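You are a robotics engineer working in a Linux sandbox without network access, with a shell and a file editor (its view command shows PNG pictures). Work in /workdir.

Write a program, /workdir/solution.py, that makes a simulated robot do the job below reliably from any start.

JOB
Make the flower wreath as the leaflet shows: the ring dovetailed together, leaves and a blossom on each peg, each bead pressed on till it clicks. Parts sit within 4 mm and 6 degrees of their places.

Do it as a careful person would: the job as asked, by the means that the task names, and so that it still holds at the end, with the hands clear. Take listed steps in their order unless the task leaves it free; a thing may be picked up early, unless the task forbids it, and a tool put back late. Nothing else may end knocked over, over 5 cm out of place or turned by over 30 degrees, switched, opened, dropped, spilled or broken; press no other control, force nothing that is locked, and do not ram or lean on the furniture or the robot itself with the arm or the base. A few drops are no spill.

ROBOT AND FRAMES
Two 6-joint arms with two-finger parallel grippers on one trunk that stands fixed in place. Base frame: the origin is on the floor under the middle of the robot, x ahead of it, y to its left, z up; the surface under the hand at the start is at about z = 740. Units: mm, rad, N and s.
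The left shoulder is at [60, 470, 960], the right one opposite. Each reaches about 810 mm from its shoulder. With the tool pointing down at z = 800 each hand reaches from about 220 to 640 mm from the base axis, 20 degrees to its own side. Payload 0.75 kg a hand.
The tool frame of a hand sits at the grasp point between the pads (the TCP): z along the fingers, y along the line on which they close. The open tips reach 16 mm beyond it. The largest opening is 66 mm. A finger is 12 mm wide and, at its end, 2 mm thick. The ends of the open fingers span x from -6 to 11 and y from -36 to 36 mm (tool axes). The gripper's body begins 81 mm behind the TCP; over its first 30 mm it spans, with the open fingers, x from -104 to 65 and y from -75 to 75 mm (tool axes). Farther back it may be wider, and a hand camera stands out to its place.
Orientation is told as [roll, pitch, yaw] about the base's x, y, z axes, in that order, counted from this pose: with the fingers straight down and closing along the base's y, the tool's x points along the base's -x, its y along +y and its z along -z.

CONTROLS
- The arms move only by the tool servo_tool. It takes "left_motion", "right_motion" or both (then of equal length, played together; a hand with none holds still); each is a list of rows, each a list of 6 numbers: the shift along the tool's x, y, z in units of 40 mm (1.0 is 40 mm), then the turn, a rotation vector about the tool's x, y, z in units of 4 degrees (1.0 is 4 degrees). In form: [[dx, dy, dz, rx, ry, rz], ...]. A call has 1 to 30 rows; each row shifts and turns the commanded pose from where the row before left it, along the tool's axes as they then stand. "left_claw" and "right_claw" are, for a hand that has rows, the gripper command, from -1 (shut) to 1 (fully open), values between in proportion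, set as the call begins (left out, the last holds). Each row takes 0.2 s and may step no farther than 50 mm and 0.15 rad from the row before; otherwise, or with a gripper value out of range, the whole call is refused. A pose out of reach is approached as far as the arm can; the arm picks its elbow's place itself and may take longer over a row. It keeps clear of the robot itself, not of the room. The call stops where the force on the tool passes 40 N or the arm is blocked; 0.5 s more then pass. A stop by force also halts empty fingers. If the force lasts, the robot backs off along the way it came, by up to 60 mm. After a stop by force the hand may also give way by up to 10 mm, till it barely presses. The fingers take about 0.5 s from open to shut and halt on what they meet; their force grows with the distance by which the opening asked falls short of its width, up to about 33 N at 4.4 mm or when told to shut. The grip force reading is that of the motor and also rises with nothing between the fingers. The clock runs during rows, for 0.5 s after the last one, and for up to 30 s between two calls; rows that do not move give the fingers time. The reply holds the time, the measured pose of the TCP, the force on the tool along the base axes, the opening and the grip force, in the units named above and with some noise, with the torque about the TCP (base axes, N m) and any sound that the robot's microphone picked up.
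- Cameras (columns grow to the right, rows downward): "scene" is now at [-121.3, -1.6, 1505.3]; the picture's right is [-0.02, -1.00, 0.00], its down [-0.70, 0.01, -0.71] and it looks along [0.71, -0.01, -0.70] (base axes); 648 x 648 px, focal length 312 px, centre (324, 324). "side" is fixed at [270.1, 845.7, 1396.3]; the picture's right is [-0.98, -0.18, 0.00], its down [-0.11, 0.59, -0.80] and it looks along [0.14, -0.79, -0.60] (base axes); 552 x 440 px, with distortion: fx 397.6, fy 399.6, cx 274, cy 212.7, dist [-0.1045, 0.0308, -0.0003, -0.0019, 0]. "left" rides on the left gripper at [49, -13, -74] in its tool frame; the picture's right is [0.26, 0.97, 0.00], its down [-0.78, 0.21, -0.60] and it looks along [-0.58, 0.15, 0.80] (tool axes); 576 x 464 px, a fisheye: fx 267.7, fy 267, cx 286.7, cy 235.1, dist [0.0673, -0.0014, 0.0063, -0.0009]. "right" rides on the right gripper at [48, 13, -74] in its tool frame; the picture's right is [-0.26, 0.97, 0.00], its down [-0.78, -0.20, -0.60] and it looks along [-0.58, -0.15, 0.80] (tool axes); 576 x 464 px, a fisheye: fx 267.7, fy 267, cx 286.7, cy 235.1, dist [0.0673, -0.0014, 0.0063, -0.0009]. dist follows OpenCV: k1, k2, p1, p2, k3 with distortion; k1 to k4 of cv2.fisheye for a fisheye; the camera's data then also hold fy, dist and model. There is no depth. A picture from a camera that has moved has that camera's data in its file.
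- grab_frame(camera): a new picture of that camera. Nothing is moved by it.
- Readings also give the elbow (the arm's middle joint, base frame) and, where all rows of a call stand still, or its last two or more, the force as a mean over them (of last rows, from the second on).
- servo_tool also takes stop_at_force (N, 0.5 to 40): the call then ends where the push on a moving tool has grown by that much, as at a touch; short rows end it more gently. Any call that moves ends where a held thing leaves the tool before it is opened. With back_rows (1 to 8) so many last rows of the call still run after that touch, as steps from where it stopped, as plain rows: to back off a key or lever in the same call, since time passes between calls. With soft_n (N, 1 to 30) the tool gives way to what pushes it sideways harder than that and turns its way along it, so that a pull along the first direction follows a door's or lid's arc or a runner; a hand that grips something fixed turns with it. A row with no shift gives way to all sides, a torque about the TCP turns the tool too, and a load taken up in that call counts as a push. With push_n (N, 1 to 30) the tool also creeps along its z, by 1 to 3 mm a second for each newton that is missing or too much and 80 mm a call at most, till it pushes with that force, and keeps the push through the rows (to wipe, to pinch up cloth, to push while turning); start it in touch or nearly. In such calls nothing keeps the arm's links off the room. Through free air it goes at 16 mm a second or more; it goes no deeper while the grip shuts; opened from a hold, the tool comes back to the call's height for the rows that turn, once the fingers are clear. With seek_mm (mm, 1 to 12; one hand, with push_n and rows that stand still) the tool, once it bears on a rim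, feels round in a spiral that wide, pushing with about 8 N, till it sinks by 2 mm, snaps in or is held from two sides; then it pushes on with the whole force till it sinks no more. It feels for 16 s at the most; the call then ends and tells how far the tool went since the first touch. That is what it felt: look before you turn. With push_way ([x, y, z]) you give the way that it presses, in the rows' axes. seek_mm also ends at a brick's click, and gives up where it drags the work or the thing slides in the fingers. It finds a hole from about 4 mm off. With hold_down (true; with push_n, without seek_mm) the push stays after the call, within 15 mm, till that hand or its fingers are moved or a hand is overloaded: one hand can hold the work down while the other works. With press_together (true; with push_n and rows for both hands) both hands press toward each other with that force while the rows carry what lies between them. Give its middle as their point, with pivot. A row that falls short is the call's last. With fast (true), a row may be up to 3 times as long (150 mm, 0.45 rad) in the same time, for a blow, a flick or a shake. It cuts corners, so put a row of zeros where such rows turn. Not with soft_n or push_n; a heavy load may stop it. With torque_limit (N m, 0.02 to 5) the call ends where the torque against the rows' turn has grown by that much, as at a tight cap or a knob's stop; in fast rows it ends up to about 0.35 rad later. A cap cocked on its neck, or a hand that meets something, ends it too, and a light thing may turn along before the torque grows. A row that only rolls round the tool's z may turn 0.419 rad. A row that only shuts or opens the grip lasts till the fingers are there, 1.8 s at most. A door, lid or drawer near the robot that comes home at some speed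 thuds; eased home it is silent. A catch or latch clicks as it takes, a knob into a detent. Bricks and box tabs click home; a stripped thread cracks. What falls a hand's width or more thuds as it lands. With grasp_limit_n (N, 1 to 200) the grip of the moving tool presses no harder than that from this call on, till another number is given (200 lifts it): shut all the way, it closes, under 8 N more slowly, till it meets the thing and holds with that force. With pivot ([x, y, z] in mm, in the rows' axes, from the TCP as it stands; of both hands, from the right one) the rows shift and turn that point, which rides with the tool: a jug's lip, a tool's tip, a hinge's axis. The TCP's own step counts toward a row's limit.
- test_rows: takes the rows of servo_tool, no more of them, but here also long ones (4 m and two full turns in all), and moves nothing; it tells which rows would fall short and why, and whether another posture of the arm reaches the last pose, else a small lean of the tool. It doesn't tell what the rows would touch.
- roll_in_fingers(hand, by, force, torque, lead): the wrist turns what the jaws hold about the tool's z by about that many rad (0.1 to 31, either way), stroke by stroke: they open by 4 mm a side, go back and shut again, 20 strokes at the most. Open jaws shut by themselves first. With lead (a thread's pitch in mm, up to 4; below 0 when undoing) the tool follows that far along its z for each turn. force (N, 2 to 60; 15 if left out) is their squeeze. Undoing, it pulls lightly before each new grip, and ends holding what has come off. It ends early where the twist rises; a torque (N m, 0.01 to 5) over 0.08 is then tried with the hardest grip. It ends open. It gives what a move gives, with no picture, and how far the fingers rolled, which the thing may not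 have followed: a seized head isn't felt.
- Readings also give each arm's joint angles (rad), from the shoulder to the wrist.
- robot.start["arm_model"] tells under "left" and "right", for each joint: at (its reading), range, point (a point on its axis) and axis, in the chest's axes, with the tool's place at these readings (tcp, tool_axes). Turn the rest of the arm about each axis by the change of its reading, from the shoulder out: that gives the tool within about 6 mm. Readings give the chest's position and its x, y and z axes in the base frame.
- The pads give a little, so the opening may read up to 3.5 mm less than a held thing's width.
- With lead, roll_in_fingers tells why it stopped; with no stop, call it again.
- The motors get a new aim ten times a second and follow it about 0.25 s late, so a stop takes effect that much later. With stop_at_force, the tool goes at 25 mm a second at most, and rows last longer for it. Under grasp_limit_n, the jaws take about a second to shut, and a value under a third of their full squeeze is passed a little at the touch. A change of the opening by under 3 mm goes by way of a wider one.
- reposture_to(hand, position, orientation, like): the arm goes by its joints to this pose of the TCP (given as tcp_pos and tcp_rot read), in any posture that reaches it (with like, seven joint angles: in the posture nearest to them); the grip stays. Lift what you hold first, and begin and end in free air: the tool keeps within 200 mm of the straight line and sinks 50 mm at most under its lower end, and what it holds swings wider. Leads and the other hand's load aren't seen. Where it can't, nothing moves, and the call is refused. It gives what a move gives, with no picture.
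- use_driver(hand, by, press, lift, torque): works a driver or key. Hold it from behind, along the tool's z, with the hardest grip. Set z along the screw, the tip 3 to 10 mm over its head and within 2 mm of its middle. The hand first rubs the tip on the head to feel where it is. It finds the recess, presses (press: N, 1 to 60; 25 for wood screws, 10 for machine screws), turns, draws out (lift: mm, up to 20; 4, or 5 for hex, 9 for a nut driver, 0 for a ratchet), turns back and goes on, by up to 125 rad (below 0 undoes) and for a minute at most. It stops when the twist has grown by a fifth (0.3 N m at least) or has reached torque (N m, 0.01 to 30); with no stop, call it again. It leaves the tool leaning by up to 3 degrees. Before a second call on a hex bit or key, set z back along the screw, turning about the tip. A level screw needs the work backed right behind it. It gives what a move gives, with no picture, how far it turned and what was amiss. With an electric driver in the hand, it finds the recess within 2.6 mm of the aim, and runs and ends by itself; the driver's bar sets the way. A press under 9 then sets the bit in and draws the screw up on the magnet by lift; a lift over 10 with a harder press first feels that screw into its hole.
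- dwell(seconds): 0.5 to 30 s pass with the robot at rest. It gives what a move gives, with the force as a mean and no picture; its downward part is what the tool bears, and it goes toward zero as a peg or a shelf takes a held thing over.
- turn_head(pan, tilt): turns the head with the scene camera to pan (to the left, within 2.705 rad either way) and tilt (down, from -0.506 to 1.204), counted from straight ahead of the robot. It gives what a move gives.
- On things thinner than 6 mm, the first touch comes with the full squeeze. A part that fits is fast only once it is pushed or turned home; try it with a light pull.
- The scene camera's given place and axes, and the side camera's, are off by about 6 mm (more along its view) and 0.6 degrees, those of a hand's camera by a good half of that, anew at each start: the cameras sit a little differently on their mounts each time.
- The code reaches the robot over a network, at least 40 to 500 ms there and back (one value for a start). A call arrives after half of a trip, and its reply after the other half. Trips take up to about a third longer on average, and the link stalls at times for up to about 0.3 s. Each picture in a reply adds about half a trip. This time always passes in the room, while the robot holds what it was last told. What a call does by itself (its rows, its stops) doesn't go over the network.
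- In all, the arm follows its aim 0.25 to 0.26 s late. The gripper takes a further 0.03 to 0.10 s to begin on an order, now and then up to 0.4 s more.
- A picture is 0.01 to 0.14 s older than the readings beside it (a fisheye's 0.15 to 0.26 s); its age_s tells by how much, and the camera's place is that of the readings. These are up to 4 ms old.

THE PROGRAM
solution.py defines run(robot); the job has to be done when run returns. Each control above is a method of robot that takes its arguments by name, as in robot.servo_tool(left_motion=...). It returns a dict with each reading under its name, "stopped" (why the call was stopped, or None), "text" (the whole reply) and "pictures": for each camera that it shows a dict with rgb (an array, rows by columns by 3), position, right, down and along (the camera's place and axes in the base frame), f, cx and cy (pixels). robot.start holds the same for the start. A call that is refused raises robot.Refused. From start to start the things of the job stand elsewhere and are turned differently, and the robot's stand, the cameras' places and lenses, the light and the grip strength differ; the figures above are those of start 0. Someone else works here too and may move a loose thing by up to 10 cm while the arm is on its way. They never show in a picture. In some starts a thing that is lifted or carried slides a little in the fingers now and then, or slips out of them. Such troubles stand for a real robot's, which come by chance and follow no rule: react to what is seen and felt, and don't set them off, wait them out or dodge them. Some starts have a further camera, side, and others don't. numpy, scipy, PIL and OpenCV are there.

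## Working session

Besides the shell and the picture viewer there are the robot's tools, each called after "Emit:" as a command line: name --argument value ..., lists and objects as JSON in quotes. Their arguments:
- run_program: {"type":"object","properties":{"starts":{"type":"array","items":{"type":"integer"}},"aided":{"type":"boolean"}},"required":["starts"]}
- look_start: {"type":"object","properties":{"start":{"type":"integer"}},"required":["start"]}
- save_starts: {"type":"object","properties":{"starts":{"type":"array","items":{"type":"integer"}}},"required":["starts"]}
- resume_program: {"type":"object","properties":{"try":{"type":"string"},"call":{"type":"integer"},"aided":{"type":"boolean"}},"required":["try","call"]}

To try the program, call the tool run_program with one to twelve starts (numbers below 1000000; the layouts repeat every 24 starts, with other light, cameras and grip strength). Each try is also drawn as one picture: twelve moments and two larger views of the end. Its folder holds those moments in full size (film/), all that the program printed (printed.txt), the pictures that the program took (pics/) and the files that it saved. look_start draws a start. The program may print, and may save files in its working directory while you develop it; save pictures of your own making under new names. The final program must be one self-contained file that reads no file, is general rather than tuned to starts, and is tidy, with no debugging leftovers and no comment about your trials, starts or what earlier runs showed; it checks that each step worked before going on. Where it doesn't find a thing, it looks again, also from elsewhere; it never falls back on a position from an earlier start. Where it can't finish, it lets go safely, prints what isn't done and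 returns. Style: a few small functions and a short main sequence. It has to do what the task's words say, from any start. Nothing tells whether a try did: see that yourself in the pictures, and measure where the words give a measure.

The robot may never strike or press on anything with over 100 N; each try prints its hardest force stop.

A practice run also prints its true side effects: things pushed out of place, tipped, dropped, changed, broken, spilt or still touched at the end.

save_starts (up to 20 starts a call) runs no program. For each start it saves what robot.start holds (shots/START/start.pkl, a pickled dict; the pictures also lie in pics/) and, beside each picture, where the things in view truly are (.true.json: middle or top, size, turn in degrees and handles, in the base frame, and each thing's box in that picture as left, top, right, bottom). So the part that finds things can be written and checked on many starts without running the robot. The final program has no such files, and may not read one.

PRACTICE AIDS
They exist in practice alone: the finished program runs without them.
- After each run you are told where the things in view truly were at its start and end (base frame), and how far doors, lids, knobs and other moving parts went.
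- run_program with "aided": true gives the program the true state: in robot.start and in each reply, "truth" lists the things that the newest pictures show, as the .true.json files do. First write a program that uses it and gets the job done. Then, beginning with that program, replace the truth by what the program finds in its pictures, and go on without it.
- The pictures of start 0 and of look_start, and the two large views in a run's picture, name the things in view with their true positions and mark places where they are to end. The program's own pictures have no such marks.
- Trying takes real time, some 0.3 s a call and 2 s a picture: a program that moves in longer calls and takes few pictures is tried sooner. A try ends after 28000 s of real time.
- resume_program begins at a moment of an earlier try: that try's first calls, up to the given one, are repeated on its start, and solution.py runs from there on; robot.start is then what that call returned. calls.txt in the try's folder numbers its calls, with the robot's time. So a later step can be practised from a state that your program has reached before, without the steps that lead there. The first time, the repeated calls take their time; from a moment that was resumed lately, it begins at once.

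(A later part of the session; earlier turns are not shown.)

View /workdir/tmp/m.png

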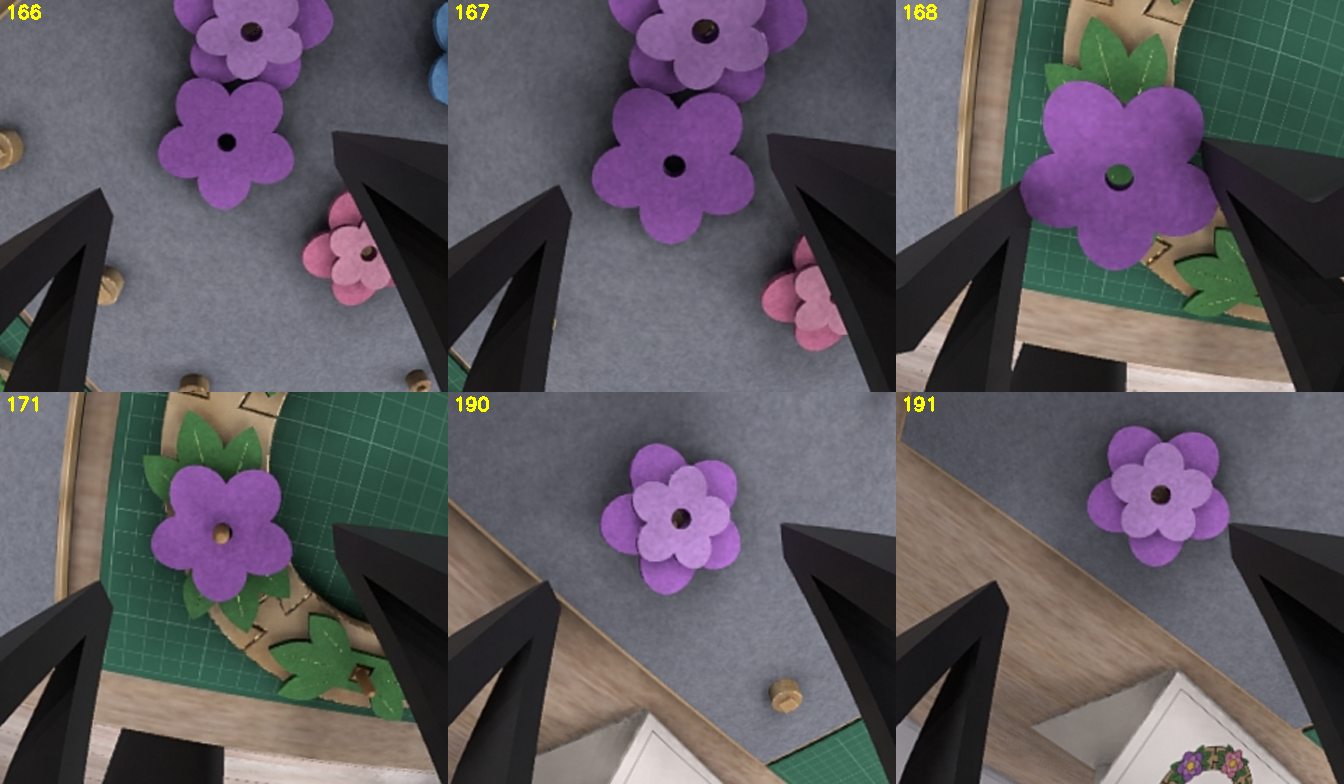

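```bash
cd /workdir && wc -l src/*.py && ls dev tries 2>/dev/null | head -100; ls
```

```text
  109 src/a_geometry.py
  161 src/b_parts.py
  254 src/c_vision.py
  253 src/d_arms.py
  447 src/e_world.py
  249 src/f_plan.py
  315 src/g_skills.py
  185 src/h_main.py
 1973 total
dev:
a.py
b.py
base0.py
beads.json
beads.py
beadset.py
bench.py
build.py
cam.py
debug.py
e1.py
edges.py
err.py
exp_fric.py
exp_ik.py
fake.py
fitbead.py
fitfinger.py
fitfric.py
fitik.py
fitseg.py
gap.py
ikdata.py
kin.py
lg.sh
mont.py
mv.py
nsim.py
pecks.py
plot.py
rel.sh
replay.py
rp.py
see.py
shapes0.py
short.py
sol.py
sub.py
t1.py
t_bead.py
t_bead2.py
t_body.py
t_close.py
t_disc.py
t_drop.py
t_f.py
t_f2.py
t_f3.py
t_fric.py
t_ring.py
t_seam.py
t_share.py
t_start.py
t_survey.py
t_x.py
vis0.py
yawerr.py
dev
log.txt
pics
runs
shots
solution.py
src
start0
tmp
```

```bash
cd /workdir && cat src/a_geometry.py src/b_parts.py
```

```text
"""Makes the flower wreath.

The head camera finds the parts. The hand cameras then follow their edges, and one Kalman
filter keeps the poses of all parts together with the errors of the arms' readings.
Lengths are in mm and angles in rad; a pose is a 4 x 4 matrix.
"""
import collections
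import functools
import itertools
import re

import cv2
import numpy as np
from numpy import pi, radians
from numpy.linalg import inv, norm, solve
from scipy.ndimage import gaussian_filter, median_filter
from scipy.optimize import linear_sum_assignment

UP = np.array([0.0, 0.0, 1.0])


# ---------------------------------------------------------------------------- geometry

def pose(at=(0, 0, 0), turn=(0, 0, 0)):
    """The pose with this position and rotation vector."""
    T = np.eye(4)
    T[:3, :3] = cv2.Rodrigues(np.array(turn, float))[0]
    T[:3, 3] = at
    return T


def about(axis, angle):
    """A turn about the axis "x", "y" or "z"."""
    return pose(turn=np.eye(3)["xyz".index(axis)] * angle)


def stepped(T, step):
    """T after a shift and a turn along its own axes."""
    return T @ pose(step[:3], step[3:])


def step_to(A, B):
    """The step that leads from A to B."""
    D = inv(A) @ B
    return np.r_[D[:3, 3], cv2.Rodrigues(D[:3, :3])[0].ravel()]


def raised(T, height):
    return pose((0, 0, height)) @ T


def apply(T, points):
    """The points moved by a pose, or by each of many poses."""
    return np.asarray(points) @ np.swapaxes(T[..., :3, :3], -1, -2) + (T[:3, 3] if T.ndim == 2 else T[:, None, :3, 3])


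def adjoint(T):
    """Turns a small step in T's own frame into the same step in the frame that T is given in."""
    R = T[:3, :3]
    return np.block([[R, np.cross(T[:3, 3], R.T).T], [np.zeros((3, 3)), R]])


def unit(v):
    return v / (norm(v, axis=-1, keepdims=True) + 1e-12)


def polar(radius, angle):
    return np.stack([radius * np.cos(angle), radius * np.sin(angle)], -1)


def at_height(points, z):
    return np.concatenate([points, np.full(np.shape(points)[:-1] + (1,), z)], -1)


def yaw_of(T):
    return np.arctan2(T[1, 0], T[0, 0])


def tilt_of(T):
    return np.arccos(np.clip(T[..., 2, 2], -1, 1))


def flat(T, z):
    """T laid level at this height."""
    return pose((T[0, 3], T[1, 3], z), yaw_of(T) * UP)


def grid(low, high, cell):
    return np.stack(np.meshgrid(*(np.arange(a, b + cell / 2, cell) for a, b in zip(low, high)), indexing="ij"), -1)


def along_loop(corners, count):
    """Evenly spaced places on a closed polygon: the corner before each, and the share of that side."""
    run = np.r_[0, np.cumsum(norm(np.roll(corners, -1, 0) - corners, axis=1))]
    places = np.interp((np.arange(count) + 0.5) / count * run[-1], run, np.arange(len(run)))
    return places.astype(int), (places % 1)[:, None]


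def sample(image, pixels, outside=0):
    """The image's values at these (column, row) places, given as a list or as a grid."""
    grid = np.asarray(pixels, np.float32)
    values = cv2.remap(image, grid if grid.ndim == 3 else grid[None], None, cv2.INTER_LINEAR,
                       borderValue=outside)
    return values if grid.ndim == 3 else values[0]


def spread(xy, z, tilt, yaw):
    """The covariance of a pose from its deviations in mm and degrees."""
    return np.diag(np.r_[xy, xy, z, radians([tilt, tilt, yaw])] ** 2)
# ------------------------------------------------------------------ shapes of the parts

class Plate:
    """A flat outline (counter-clockwise) between two heights. With no hue it only hides others."""

    def __init__(self, outline, low, high, hue=None):
        self.outline, self.low, self.high, self.hue = np.array(outline, float), low, high, hue
        sides = np.roll(self.outline, -1, 0) - self.outline
        corner, share = along_loop(self.outline, int(min(norm(sides, axis=1).sum() / 1.7, 400)))
        self.rim = self.outline[corner] + sides[corner] * share
        self.ways = at_height(unit(sides[corner]), 0)
        self.cell = max(0.25, np.ptp(self.outline) / 600)
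        self.origin = self.outline.min(0) - 12
        filled = np.zeros(((np.ptp(self.outline, axis=0) + 24) / self.cell).astype(int)[::-1], np.uint8)
        cv2.fillPoly(filled, [np.int32((self.outline - self.origin) / self.cell * 16)], 1, shift=4)
        self.field = self.cell * (cv2.distanceTransform(1 - filled, cv2.DIST_L2, 5)
                                  - cv2.distanceTransform(filled, cv2.DIST_L2, 5))

    def beside(self, points):
        """How far the points lie outside the outline (12 mm at most)."""
        return np.minimum(sample(self.field, (points[..., :2] - self.origin) / self.cell, 12), 12)

    def widened(self, margin):
        """The rim's points, each moved outward by the margin."""
        return self.rim + margin * self.ways[:, [1, 0]] * (1, -1)

    def crossings(self, points, eye):
        """For the sight lines to the points: how far they miss the solid before the points, and at all."""
        way = unit(eye - points)
        run = (np.linspace(self.low, self.high, 5)[:, None] - points[:, 2]) / (way[:, 2] + 1e-9)
        miss = self.beside(points + run[..., None] * way)
        return np.where(run > 1.2, miss, 12).min(0), miss.min(0)

    def edges(self, pixels, eye):
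        """Edge points, their normals in the picture, which are creases, and the side's width in pixels."""
        count = len(self.rim)
        points = np.vstack([at_height(self.rim, self.high), at_height(self.rim, self.low)])
        ways = np.tile(self.ways, (2, 1))
        places = pixels(points)
        normals = unit(pixels(points + 0.1 * ways) - places)[:, ::-1] * (-1, 1)
        facing = (eye - points)[:, 0] * ways[:, 1] > (eye - points)[:, 1] * ways[:, 0]
        side = facing * np.tile(abs(((places[:count] - places[count:]) * normals[:count]).sum(1)), 2)
        upper = np.arange(2 * count) < count
        keep = upper | (side > 3.5)
        return points[keep], normals[keep], (upper & (side > 1.5))[keep], side[keep]


class Lump(Plate):
    """The convex hull of some points."""

    def __init__(self, points, hue):
        self.points = np.array(points, float)
        hull = cv2.convexHull(np.float32(self.points[:, :2]))[:, 0]
        super().__init__(hull, self.points[:, 2].min(), self.points[:, 2].max(), hue)

    def edges(self, pixels, eye, count=48):
        places = pixels(self.points)
        hull = cv2.convexHull(np.float32(places), returnPoints=False)[:, 0]
        corner, share = along_loop(places[hull], count)
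        a, b = hull[corner], hull[(corner + 1) % len(hull)]
        normals = unit(places[b] - places[a])[:, ::-1] * (1, -1)
        return self.points[a] * (1 - share) + self.points[b] * share, normals, np.zeros(count, bool), np.zeros(count)


def lathe(profile):
    return np.vstack([at_height(polar(r, np.arange(32) * pi / 16), z) for r, z in profile])


def oblong(x, y):
    return np.array([(x, y), (-x, y), (-x, -y), (x, -y)]) / 2


def disc(radius, at=(0, 0)):
    return polar(radius, np.arange(16) * pi / 8) + at


def segment_outline():
    """A sixth of the ring about its peg, x outward: the socket lies at +y, the tab at -y."""
    def end(sign, corners):
        return apply(about("z", sign * pi / 6), at_height(np.array(corners) + (RING, 0), 0))[:, :2]
    socket = end(1, [(6.6, -0.3), (10.1, -12.6), (-10.1, -12.6), (-6.6, -0.3)])
    tab = end(-1, [(-5.9, 0.3), (-9.5, -12), (9.5, -12), (5.9, 0.3)])
    outer, inner = (polar(r, np.linspace(-1, 1, 91) * (pi / 6 - 0.3 / r)) for r in (RING + 21, RING - 21))
    return np.vstack([outer, socket, inner[::-1], tab]) - (RING, 0)


def leaf_outline():
    quarter = np.array([(47, 0), (42.9, 3.6), (38, 6.7), (33.1, 8.4), (29.1, 8.8), (31.8, 12.2), (33.8, 16.6),
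                        (35.2, 21.2), (30, 22.1), (24.8, 22.3), (19.5, 20.7), (14.7, 16.8), (10.3, 10.2)])
    half = np.vstack([quarter, (quarter * (-1, 1))[:0:-1]])
    return np.vstack([half, -half]) * 1.005


def petal_outline(tip, long, wide, turn):
    """Five ellipses with these half axes, reaching out to the radius tip."""
    angle = radians(np.linspace(-36, 36, 15)[:-1])
    middle = tip - long
    a, b = (np.cos(angle) / long) ** 2 + (np.sin(angle) / wide) ** 2, middle * np.cos(angle) / long ** 2
    radius = (b + np.sqrt(b * b - a * ((middle / long) ** 2 - 1))) / a
    return np.vstack([polar(radius, angle + turn + k * 2 * pi / 5) for k in range(5)])


RING = 95
TABLE, MAT, PEG_TOP = 740, 743, 30
BLOSSOM_ORDER = ("blue", "purple", "pink", "purple", "blue")
BOARD = Plate(segment_outline(), 0, 8.7, "wood")
RIBBON = Plate([(15, 28), (10, 34), (-9, 34), (-13, 27), (-13, -27), (-9, -34), (10, -34), (15, -28)], 9, 26)
BEAD = Lump(lathe([(7.3, -7), (7.75, -4.4), (8, -1.9), (8, 0.8), (7.6, 3.1), (6.8, 4.7), (5.6, 5.8), (3.8, 6.5),
                   (0.5, 6.9)]), "yellow")
SHAPES = {
    "mat": [Plate(oblong(340, 270), 2.5, 3, "mat")],
    "tray": [Plate(oblong(334, 294), 9.9, 10, "felt"), Plate(oblong(340, 300), 0, 9.5)],
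    "foot": [Plate(oblong(40, 420), 0, 0, "felt")],
    "leaflet": [Plate(oblong(300, 430), 0, 2)],
    "bow": [BOARD, RIBBON, Plate(oblong(16, 20) + (30, 0), 3, 6)],
    "segment": [BOARD, Plate(disc(2.9), 14, PEG_TOP), Plate(oblong(8, 8), 9, 14)],
    "leaf": [Plate(leaf_outline(), 0, 4, "green")],
    "bead": [BEAD],
    **{hue: [Plate(petal_outline(28, 13.6, 10.9, 0), 0, 3, hue),
             Plate(petal_outline(19.15, 9.1, 7.3, pi / 5), 3, 6, hue)] for hue in set(BLOSSOM_ORDER)},
}
SETS = {"bow": 1, "segment": 5, "leaf": 5, "blue": 2, "purple": 2, "pink": 1, "bead": 5}
RESTING = {**dict.fromkeys(SETS, TABLE + 20), "mat": TABLE, "tray": TABLE, "bow": MAT, "segment": TABLE + 5,
           "bead": TABLE + 10}
SEATS = {**dict.fromkeys(BLOSSOM_ORDER, pose((0, 0, 14))), "bow": pose(), "segment": pose(),
         "leaf": pose((0, 0, 10), pi / 2 * UP), "bead": pose((0, 0, 27))}
PLACES = {**dict.fromkeys(SETS, (1, 2, 3, 4, 5)), "bow": (0,), "blue": (1, 5), "purple": (2, 4), "pink": (3,)}
PARTS_AREA, BOARDS_AREA = np.array([((250, -720), (800, 800)), ((380, -520), (580, 560))])
LAYERS = {**dict.fromkeys(BLOSSOM_ORDER, 2), "bow": 0, "segment": 0, "leaf": 1, "bead": 3}
BEAD_LIES = np.array([pose(), about("y", pi)] + [about("z", k * pi / 15) @ about("y", tilt)
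                                                 for k in range(30) for tilt in radians([82, 115, 148])])
SYMMETRY = {"leaf": 2, "blue": 5, "purple": 5, "pink": 5}

# One finger, from the middle of its tip's inner edge: x toward the camera, y outward, z ahead.
TIP = np.array([(4.95, 0, 0), (-4.95, 0, 0), (4.95, 1.63, 0), (-10.35, 1.5, -15.55), (8.03, 8.67, -15.55),
                (-8.35, 4.67, -15.55)])
FINGER = np.array([(5, 0, 0), (-5, 0, 0), (5, 1.7, 0), (-5, 1.7, 0), (16, 5, -55), (16, 27, -55), (-29, 7, -72),
                   (-29, 30, -72), (16, 7, -75), (16, 30, -75)])
KNUCKLE = np.array([(x, y, z) for x, z in ((17, -55), (23, -61), (25, -68), (21, -75), (-20, -100))
                    for y in (6, 28)])


def round_ring(angle):
    """From a segment's frame to the frame that much farther round the ring."""
    return pose((-RING, 0, 0), angle * UP) @ pose((RING, 0, 0))


def spins(kind):
    """The turns about its axis that leave a part as it was."""
    count = 12 if kind == "bead" else SYMMETRY.get(kind, 1)
    return np.array([about("z", 2 * pi * k / count) for k in range(count)])


def joint(way):
    """Two points in the dovetail toward the next (1) or the former (-1) segment."""
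    return apply(round_ring(way * pi / 6), [(-8, -6, 0), (8, -6, 0)])


def bead_height(tilt):
    """How high a bead's middle lies when its axis leans that far."""
    return -apply(about("y", tilt), BEAD.points)[:, 2].min()
```

```bash
cd /workdir && cat src/c_vision.py
```

```text
# ----------------------------------------------------------------------------- pictures

# Colours as (log red/green, log green/blue), counted from the grey of the trays' felt.
HUES = {"wood": (0.21, 0.38), "green": (-0.45, 0.59), "mat": (-0.45, 0.24),
        "blue": (-0.30, -0.16), "purple": (0.36, -0.39), "pink": (0.42, -0.12), "navy": (0, -0.8),
        "yellow": (0.13, 0.72), "table": (0.17, 0.23)}
GAMMA = 2.2


def chroma(rgb):
    """The colour without its brightness. Highlights, which a camera flattens, are stretched again."""
    levels = np.log(rgb + 4.0 + np.maximum(rgb - 200, 0) ** 2 / 50)
    return levels[..., :2] - levels[..., 1:]


def camera_pose(picture):
    """The camera's pose as the robot reads it."""
    u, _, v = np.linalg.svd(np.array([picture["right"], picture["down"], picture["along"]], float).T)
    T = pose(picture["position"])
    T[:3, :3] = u @ v
    return T


class View:
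    """A picture with its lens, the pose it was taken from, its colour cast and its blind parts."""

    def __init__(self, picture, T, cast):
        self.rgb, self.T, self.cast = np.float32(picture["rgb"]), T, cast
        self.focal = np.array([picture["f"], picture.get("fy", picture["f"])])
        self.centre = np.array([picture["cx"], picture["cy"]])
        self.fisheye = picture.get("model") == "fisheye"
        self.bend = np.r_[1, picture.get("dist", [])[:4 if self.fisheye else 2]][::-1]
        self.blind = cv2.dilate(np.uint8(cv2.blur(self.rgb.max(2), (5, 5)) < 5), np.ones((15, 15)))

    def pixels(self, points, T=None):
        """Where points show, given in the frame T or else in the base frame."""
        seen = apply(inv(self.T) if T is None else inv(self.T) @ T, points)
        off = np.hypot(seen[..., 0], seen[..., 1]) + 1e-9
        angle = np.arctan2(off, seen[..., 2])
        angle = angle if self.fisheye else np.tan(np.minimum(angle, 1.4))
        radius = angle * np.polyval(self.bend, np.minimum(angle, 1.5) ** 2)
        return seen[..., :2] * (radius / off)[..., None] * self.focal + self.centre

    def rays(self, pixels):
        """The sight lines through these pixels, along the base axes."""
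        flat = (pixels - self.centre) / self.focal
        angle = radius = norm(flat, axis=-1, keepdims=True)
        for _ in range(10):
            angle = radius / np.polyval(self.bend, angle ** 2)
        angle = angle if self.fisheye else np.arctan(angle)
        return np.concatenate([unit(flat) * np.sin(angle), np.cos(angle)], -1) @ self.T[:3, :3].T

    def shows(self, pixels):
        return sample(self.blind, pixels, 1) == 0

    def shown_share(self, solid, T):
        return self.shows(self.pixels(at_height(solid.rim, 0), T)).mean()

    def contrast(self, solid, poses):
        """For each pose of a board, how much more of its colour shows just within its rim than just outside."""
        inner, outer = (self.pixels(at_height(solid.rim[::4] * size, solid.high), poses) for size in (0.93, 1.07))
        within, outside = (self.likeness(sample(self.rgb, pixels), solid.hue) for pixels in (inner, outer))
        return ((within - outside) * self.shows(inner) * self.shows(outer)).sum(1)

    def likeness(self, rgb, hue):
        """How well colours match a hue, from 0 to 1."""
        if hue == "black":
            return np.clip(1.2 - rgb.mean(-1) / 130, 0, 1)
        colour = chroma(rgb) - self.cast
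        if hue == "felt":
            return np.clip(1.25 - norm(colour, axis=-1) / 0.25, 0, 1)
        a, b = np.array(HUES[hue]) / np.dot(HUES[hue], HUES[hue])
        along, across = colour @ (a, b), abs(colour @ (-b, a))
        return np.clip(np.minimum(along - 1.5 * across, 9 if hue == "yellow" else 5 - 2 * along), 0, 1)


def find_edges(view, solid, T, others, reach):
    """Seeks the solid's edges up to reach pixels from where they should show.

    others are (solid, pose) pairs that may hide it. Gives for each edge point that should show:
    the point, its normal, the pixel found, its weight (0 if none) and whether it must be found.
    """
    eye = view.T[:3, 3]
    points, normals, faint, side = solid.edges(lambda p: view.pixels(p, T), apply(inv(T), eye))
    places = view.pixels(points, T)
    if not len(points):
        return points, normals, places, side, faint
    visible = view.shows(places + 3 * normals) & view.shows(places - 3 * normals)
    if type(solid) is Plate:
        visible &= solid.crossings(points, apply(inv(T), eye))[0] > -0.4
    for other, where in others:
        local = apply(inv(where) @ T, points)
        before, anywhere = other.crossings(local, apply(inv(where), eye))
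        visible &= before > 0.8
        if other is solid is BOARD:
            visible &= (other.beside(local) > 8) | (abs(local - points)[:, 2] > 2.5)
        if other.hue == solid.hue:
            faint |= anywhere < 1.5
    points, normals, faint, side, places = (a[visible] for a in (points, normals, faint, side, places))
    if not len(points):
        return points, normals, places, side, faint
    run = np.arange(-reach - 2, reach + 2.1, 0.5)
    rgb = sample(view.rgb, places[:, None] + normals[:, None] * run[:, None])
    match, run = view.likeness(rgb, solid.hue), run[4:-4]
    light = rgb ** GAMMA
    change, contrast = rgb[:, 2:-6] - rgb[:, 6:-2], norm(light[:, 2:-6] - light[:, 6:-2], axis=-1)
    darker, paler = change.sum(-1) > 0, np.clip(5 * (match[:, :-8] - match[:, 8:]), 0, 1)
    on_wood = 0.25 * darker * (solid is BOARD) * (side[:, None] <= 1.5)
    right_way = np.where(faint[:, None], darker, np.maximum(paler, on_wood))
    near = abs(run) <= np.where((side > 3.5) & (reach < 6), side / 2, reach)[:, None]
    score = norm(change, axis=-1) * np.clip((2 + (solid is BOARD)) * match[:, :-8] - 0.5, 0, 1) * right_way * near
    rows, peak = np.arange(len(points)), score.argmax(1)
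    for _ in range(3):
        peak = peak.clip(1, len(run) - 2)
        a, b, c = (contrast[rows, peak + k] for k in (-1, 0, 1))
        offset = run[peak] + 0.25 * (c - a) / np.maximum(2 * b - a - c, abs(c - a) + 1e-6)
        peak += np.argmax([a, b, c], 0) - 1
    found = (score.max(1) > 8) & (b >= a) & (b >= c)
    weight = found * np.where(faint, 0.3, 1) / (1 + (side * (side <= 3.5)) ** 2)
    return points, normals, places + normals * offset[:, None], weight, ~faint


class Fit:
    """The pose near T in which the solids best match the picture's edges.

    prior is T's covariance and guess a better pose to begin with. share is the part of the
    outline that was found again; (weight, pull) is the measurement in information form.
    """

    def __init__(self, view, solids, T, prior, others=(), guess=None):
        self.step = np.zeros(6) if guess is None else step_to(T, guess)
        scale, size = view.focal[0] / norm(T[:3, 3] - view.T[:3, 3]), abs(solids[0].outline).max()
        doubt = 3 * scale * np.sqrt(prior[0, 0] + prior[1, 1] + prior[5, 5] * size ** 2 / 2)
        first = min(doubt, max(8, size / 8) * scale) if guess is None else min(7, max(3, size / 16) * scale)
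        for reach in [r for r in (16, 11, 7, 5) if r <= first] + [3, 2]:
            now = stepped(T, self.step)
            edges = [find_edges(view, s, now, [(o, now) for o in solids if o is not s] + list(others), reach)
                     for s in solids if s.hue]
            points, normals, found, trust, needed = (np.concatenate(column) for column in zip(*edges))
            self.hits = self.share = self.merit = 0
            if (trust > 0).sum() < 8:
                return
            for _ in range(3):
                miss = self.improve(view, T, prior, points, normals, found, trust, reach)
        self.T = stepped(T, self.step)
        hit = (trust > 0) & (abs(miss) < 1.1)
        columns = points[:, :2] @ (1, 1j)
        self.hits, self.share = int(hit.sum()), np.isin(columns[needed], columns[hit]).sum() / max(needed.sum(), 1)
        self.merit = self.hits * self.share

    def improve(self, view, T, prior, points, normals, found, trust, reach):
        """One robust Gauss-Newton step. Gives each edge's miss in pixels."""
        nudges = np.vstack([np.zeros(3), 0.01 * np.eye(3)])[:, None]
        misses = ((view.pixels(points + nudges, stepped(T, self.step)) - found) * normals).sum(-1)
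        miss, slope = misses[0], (misses[1:] - misses[0]).T / 0.01
        J = np.c_[slope, np.cross(points, slope)]
        trust = trust / (1 + (4 * miss / reach) ** 2)
        trust = trust / ((0.15 * reach) ** 2 * max(1, trust.sum() / 25))
        self.weight = (J.T * trust) @ J
        self.pull = self.weight @ self.step - J.T @ (trust * miss)
        self.step = solve(self.weight + inv(prior), self.pull)
        return miss


def best_fit(view, solids, T, prior, others, guesses, thorough=False):
    """The best fit from any guess. With thorough, a segment that fits poorly is also tried slid and tipped."""
    fit = max((Fit(view, solids, T, prior, others, guess) for guess in guesses), key=lambda fit: fit.merit)
    for _ in range(2):
        if not (thorough and solids[0] is BOARD and 0.3 < fit.share < 0.8):
            break
        away = pose(5 * unit((fit.T - view.T)[:3, 3] * (1, 1, 0)))
        guesses = [shift @ fit.T @ change for shift in (pose(), away)
                   for change in (pose(), round_ring(0.09), round_ring(-0.09), about("y", 0.2), about("y", -0.2))]
        fit = max([fit] + [Fit(view, solids, T, prior, others, guess) for guess in guesses], key=lambda fit: fit.merit)
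    return fit


def find_seam(view, T, others):
    """How far round the ring the dark seam at a segment's socket shows from where it should; None if unclear."""
    ends = (BOARD.beside(apply(round_ring(-pi / 3), at_height(BOARD.rim, 0))) < 1) & (abs(norm(BOARD.rim + (RING, 0), axis=1) - RING) < 19.5)
    slides = np.arange(-20, 20.1, 0.4)
    poses = T @ np.array([round_ring(slide / RING) for slide in slides])
    lines = np.array([apply(poses, at_height(BOARD.widened(out)[ends], BOARD.high)) for out in (-1.2, 0.3, 1.8)])
    pixels, eye = view.pixels(lines), view.T[:3, 3]
    clear = view.shows(pixels[1]) & (norm(lines[1] - eye, axis=-1) < 200)
    for other, where in others if clear.any() else ():
        before = other.crossings(apply(inv(where), lines[1].reshape(-1, 3)), apply(inv(where), eye))[0]
        clear &= before.reshape(clear.shape) > 2
    left, middle, right = (np.log(sample(view.rgb, line).sum(-1) + 15) for line in pixels)
    scores = ((np.minimum(left, right) - middle).clip(-0.1, 0.3) * clear).sum(1) / (clear.sum(1) + 14)
    best = slides[scores.argmax()]
    if scores.max() > max(0.06, 2 * scores[abs(slides - best) > 3].max()):
        return np.average(slides, weights=(scores - 0.6 * scores.max()).clip(0))
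    return None


def bead_misfits(view, at):
    """For each way that a bead can lie, how badly its outline and its dark bore match the picture."""
    ways, run = polar(1, np.arange(48) * pi / 24), np.arange(5.5, 12.5, 0.1)
    scale, centre = view.focal[0] / norm(at - view.T[:3, 3]), view.pixels(at[None])[0]
    yellow = sample(view.rgb, centre + scale * ways[:, None] * run[:, None]) @ (0.5, 0.5, -1)
    fall = -gaussian_filter(yellow, (0, 1), order=(0, 1), mode="nearest")
    rough = median_filter(gaussian_filter(fall, 1, mode=("wrap", "nearest")).argmax(1), 5, mode="wrap")
    edge = (fall * (abs(run - run[rough, None]) < 0.6)).argmax(1)
    lies = pose(at) @ BEAD_LIES
    outlines = (view.pixels(apply(lies, BEAD.points)) - centre) / scale
    misses = ((ways * run[edge, None]) @ ways.T).max(0) - (outlines @ ways.T).max(1)
    shifts = misses @ ways / 24
    bore, rim = (sample(view.rgb, view.pixels(apply(lies, at_height(disc(radius), z))) + scale * shifts[:, None])[..., 0]
                 for radius, z in ((1.8, -6.3), (5.6, -7)))
    brightness = bore.mean(1) / (np.percentile(rim, 30, axis=1) + 1e-3)
    facing = np.clip(3 * lies[:, :3, 2] @ unit(at - view.T[:3, 3]) - 0.5, 0, 1)
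    return (misses - shifts @ ways.T).std(1) + facing * np.clip(brightness - 0.85, -0.3, 0.15)


def slopes_of(image, blur):
    return np.dstack(np.gradient(cv2.GaussianBlur(np.float32(image), (0, 0), blur)))


def search(view, kind, low, high, z, count):
    """The count best places for a thing that lies flat at height z, between the corners low and high.

    Gives (score, pose) pairs, best first. The score is the share of the outline where its colour ends.
    """
    solid = SHAPES[kind][0]
    cell = 2 if solid is BOARD else 1.5 if kind in SETS else 4
    half = int((norm(solid.outline, axis=1).max() + 8) / cell)
    axes = [np.arange(a - half * cell, b + (half + 1) * cell, cell) for a, b in zip(low, high)]
    pixels = view.pixels(at_height(np.stack(np.meshgrid(*axes), -1), z + solid.high * (kind != "bead")))
    rgb, shown = sample(view.rgb, pixels), view.shows(pixels)
    match = view.likeness(rgb, solid.hue)
    slopes = slopes_of(match, 1)
    inside = np.clip(2.5 * cv2.dilate(match, np.ones((5, 5))) - 0.5, 0, 1)
    slopes *= (inside * cv2.erode(np.uint8(shown), None) / (norm(slopes, axis=-1) + 0.02))[..., None]
    if kind not in SETS:
        yaws = radians(np.arange(-12.5, 13, 2.5))
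    else:
        yaws = [0] if kind == "bead" else np.arange(0, 2 * pi / SYMMETRY.get(kind, 1), radians(7.5))
    best, turn = -np.inf, 0.0
    for yaw in yaws:
        stamp = np.zeros((2 * half + 1,) * 2, np.float32)
        outline = apply(about("z", yaw), at_height(solid.outline, 0))[:, :2]
        stamp = slopes_of(cv2.fillPoly(stamp, [np.int32((outline / cell + half) * 16)], 1, shift=4), 0.7)
        score = cv2.matchTemplate(slopes, stamp / norm(stamp, axis=-1).sum(), cv2.TM_CCORR)
        best, turn = np.maximum(best, score), np.where(score > best, yaw, turn)
    if solid is BOARD:
        ribbon = cv2.dilate(np.float32(view.likeness(rgb, "navy") > 0.3) * shown, np.ones((4, 4)))
        best *= (cv2.GaussianBlur(ribbon, (0, 0), 15 / cell)[half:-half, half:-half] > 0.08) == (kind == "bow")
    places = []
    for _ in range(count):
        _, score, _, (column, row) = cv2.minMaxLoc(best)
        places.append((score, pose((axes[0][column + half], axes[1][row + half], z), UP * turn[row, column])))
        cv2.circle(best, (column, row), int(0.8 * np.ptp(solid.outline, axis=0).min() / cell), -9, -1)
    return places
```

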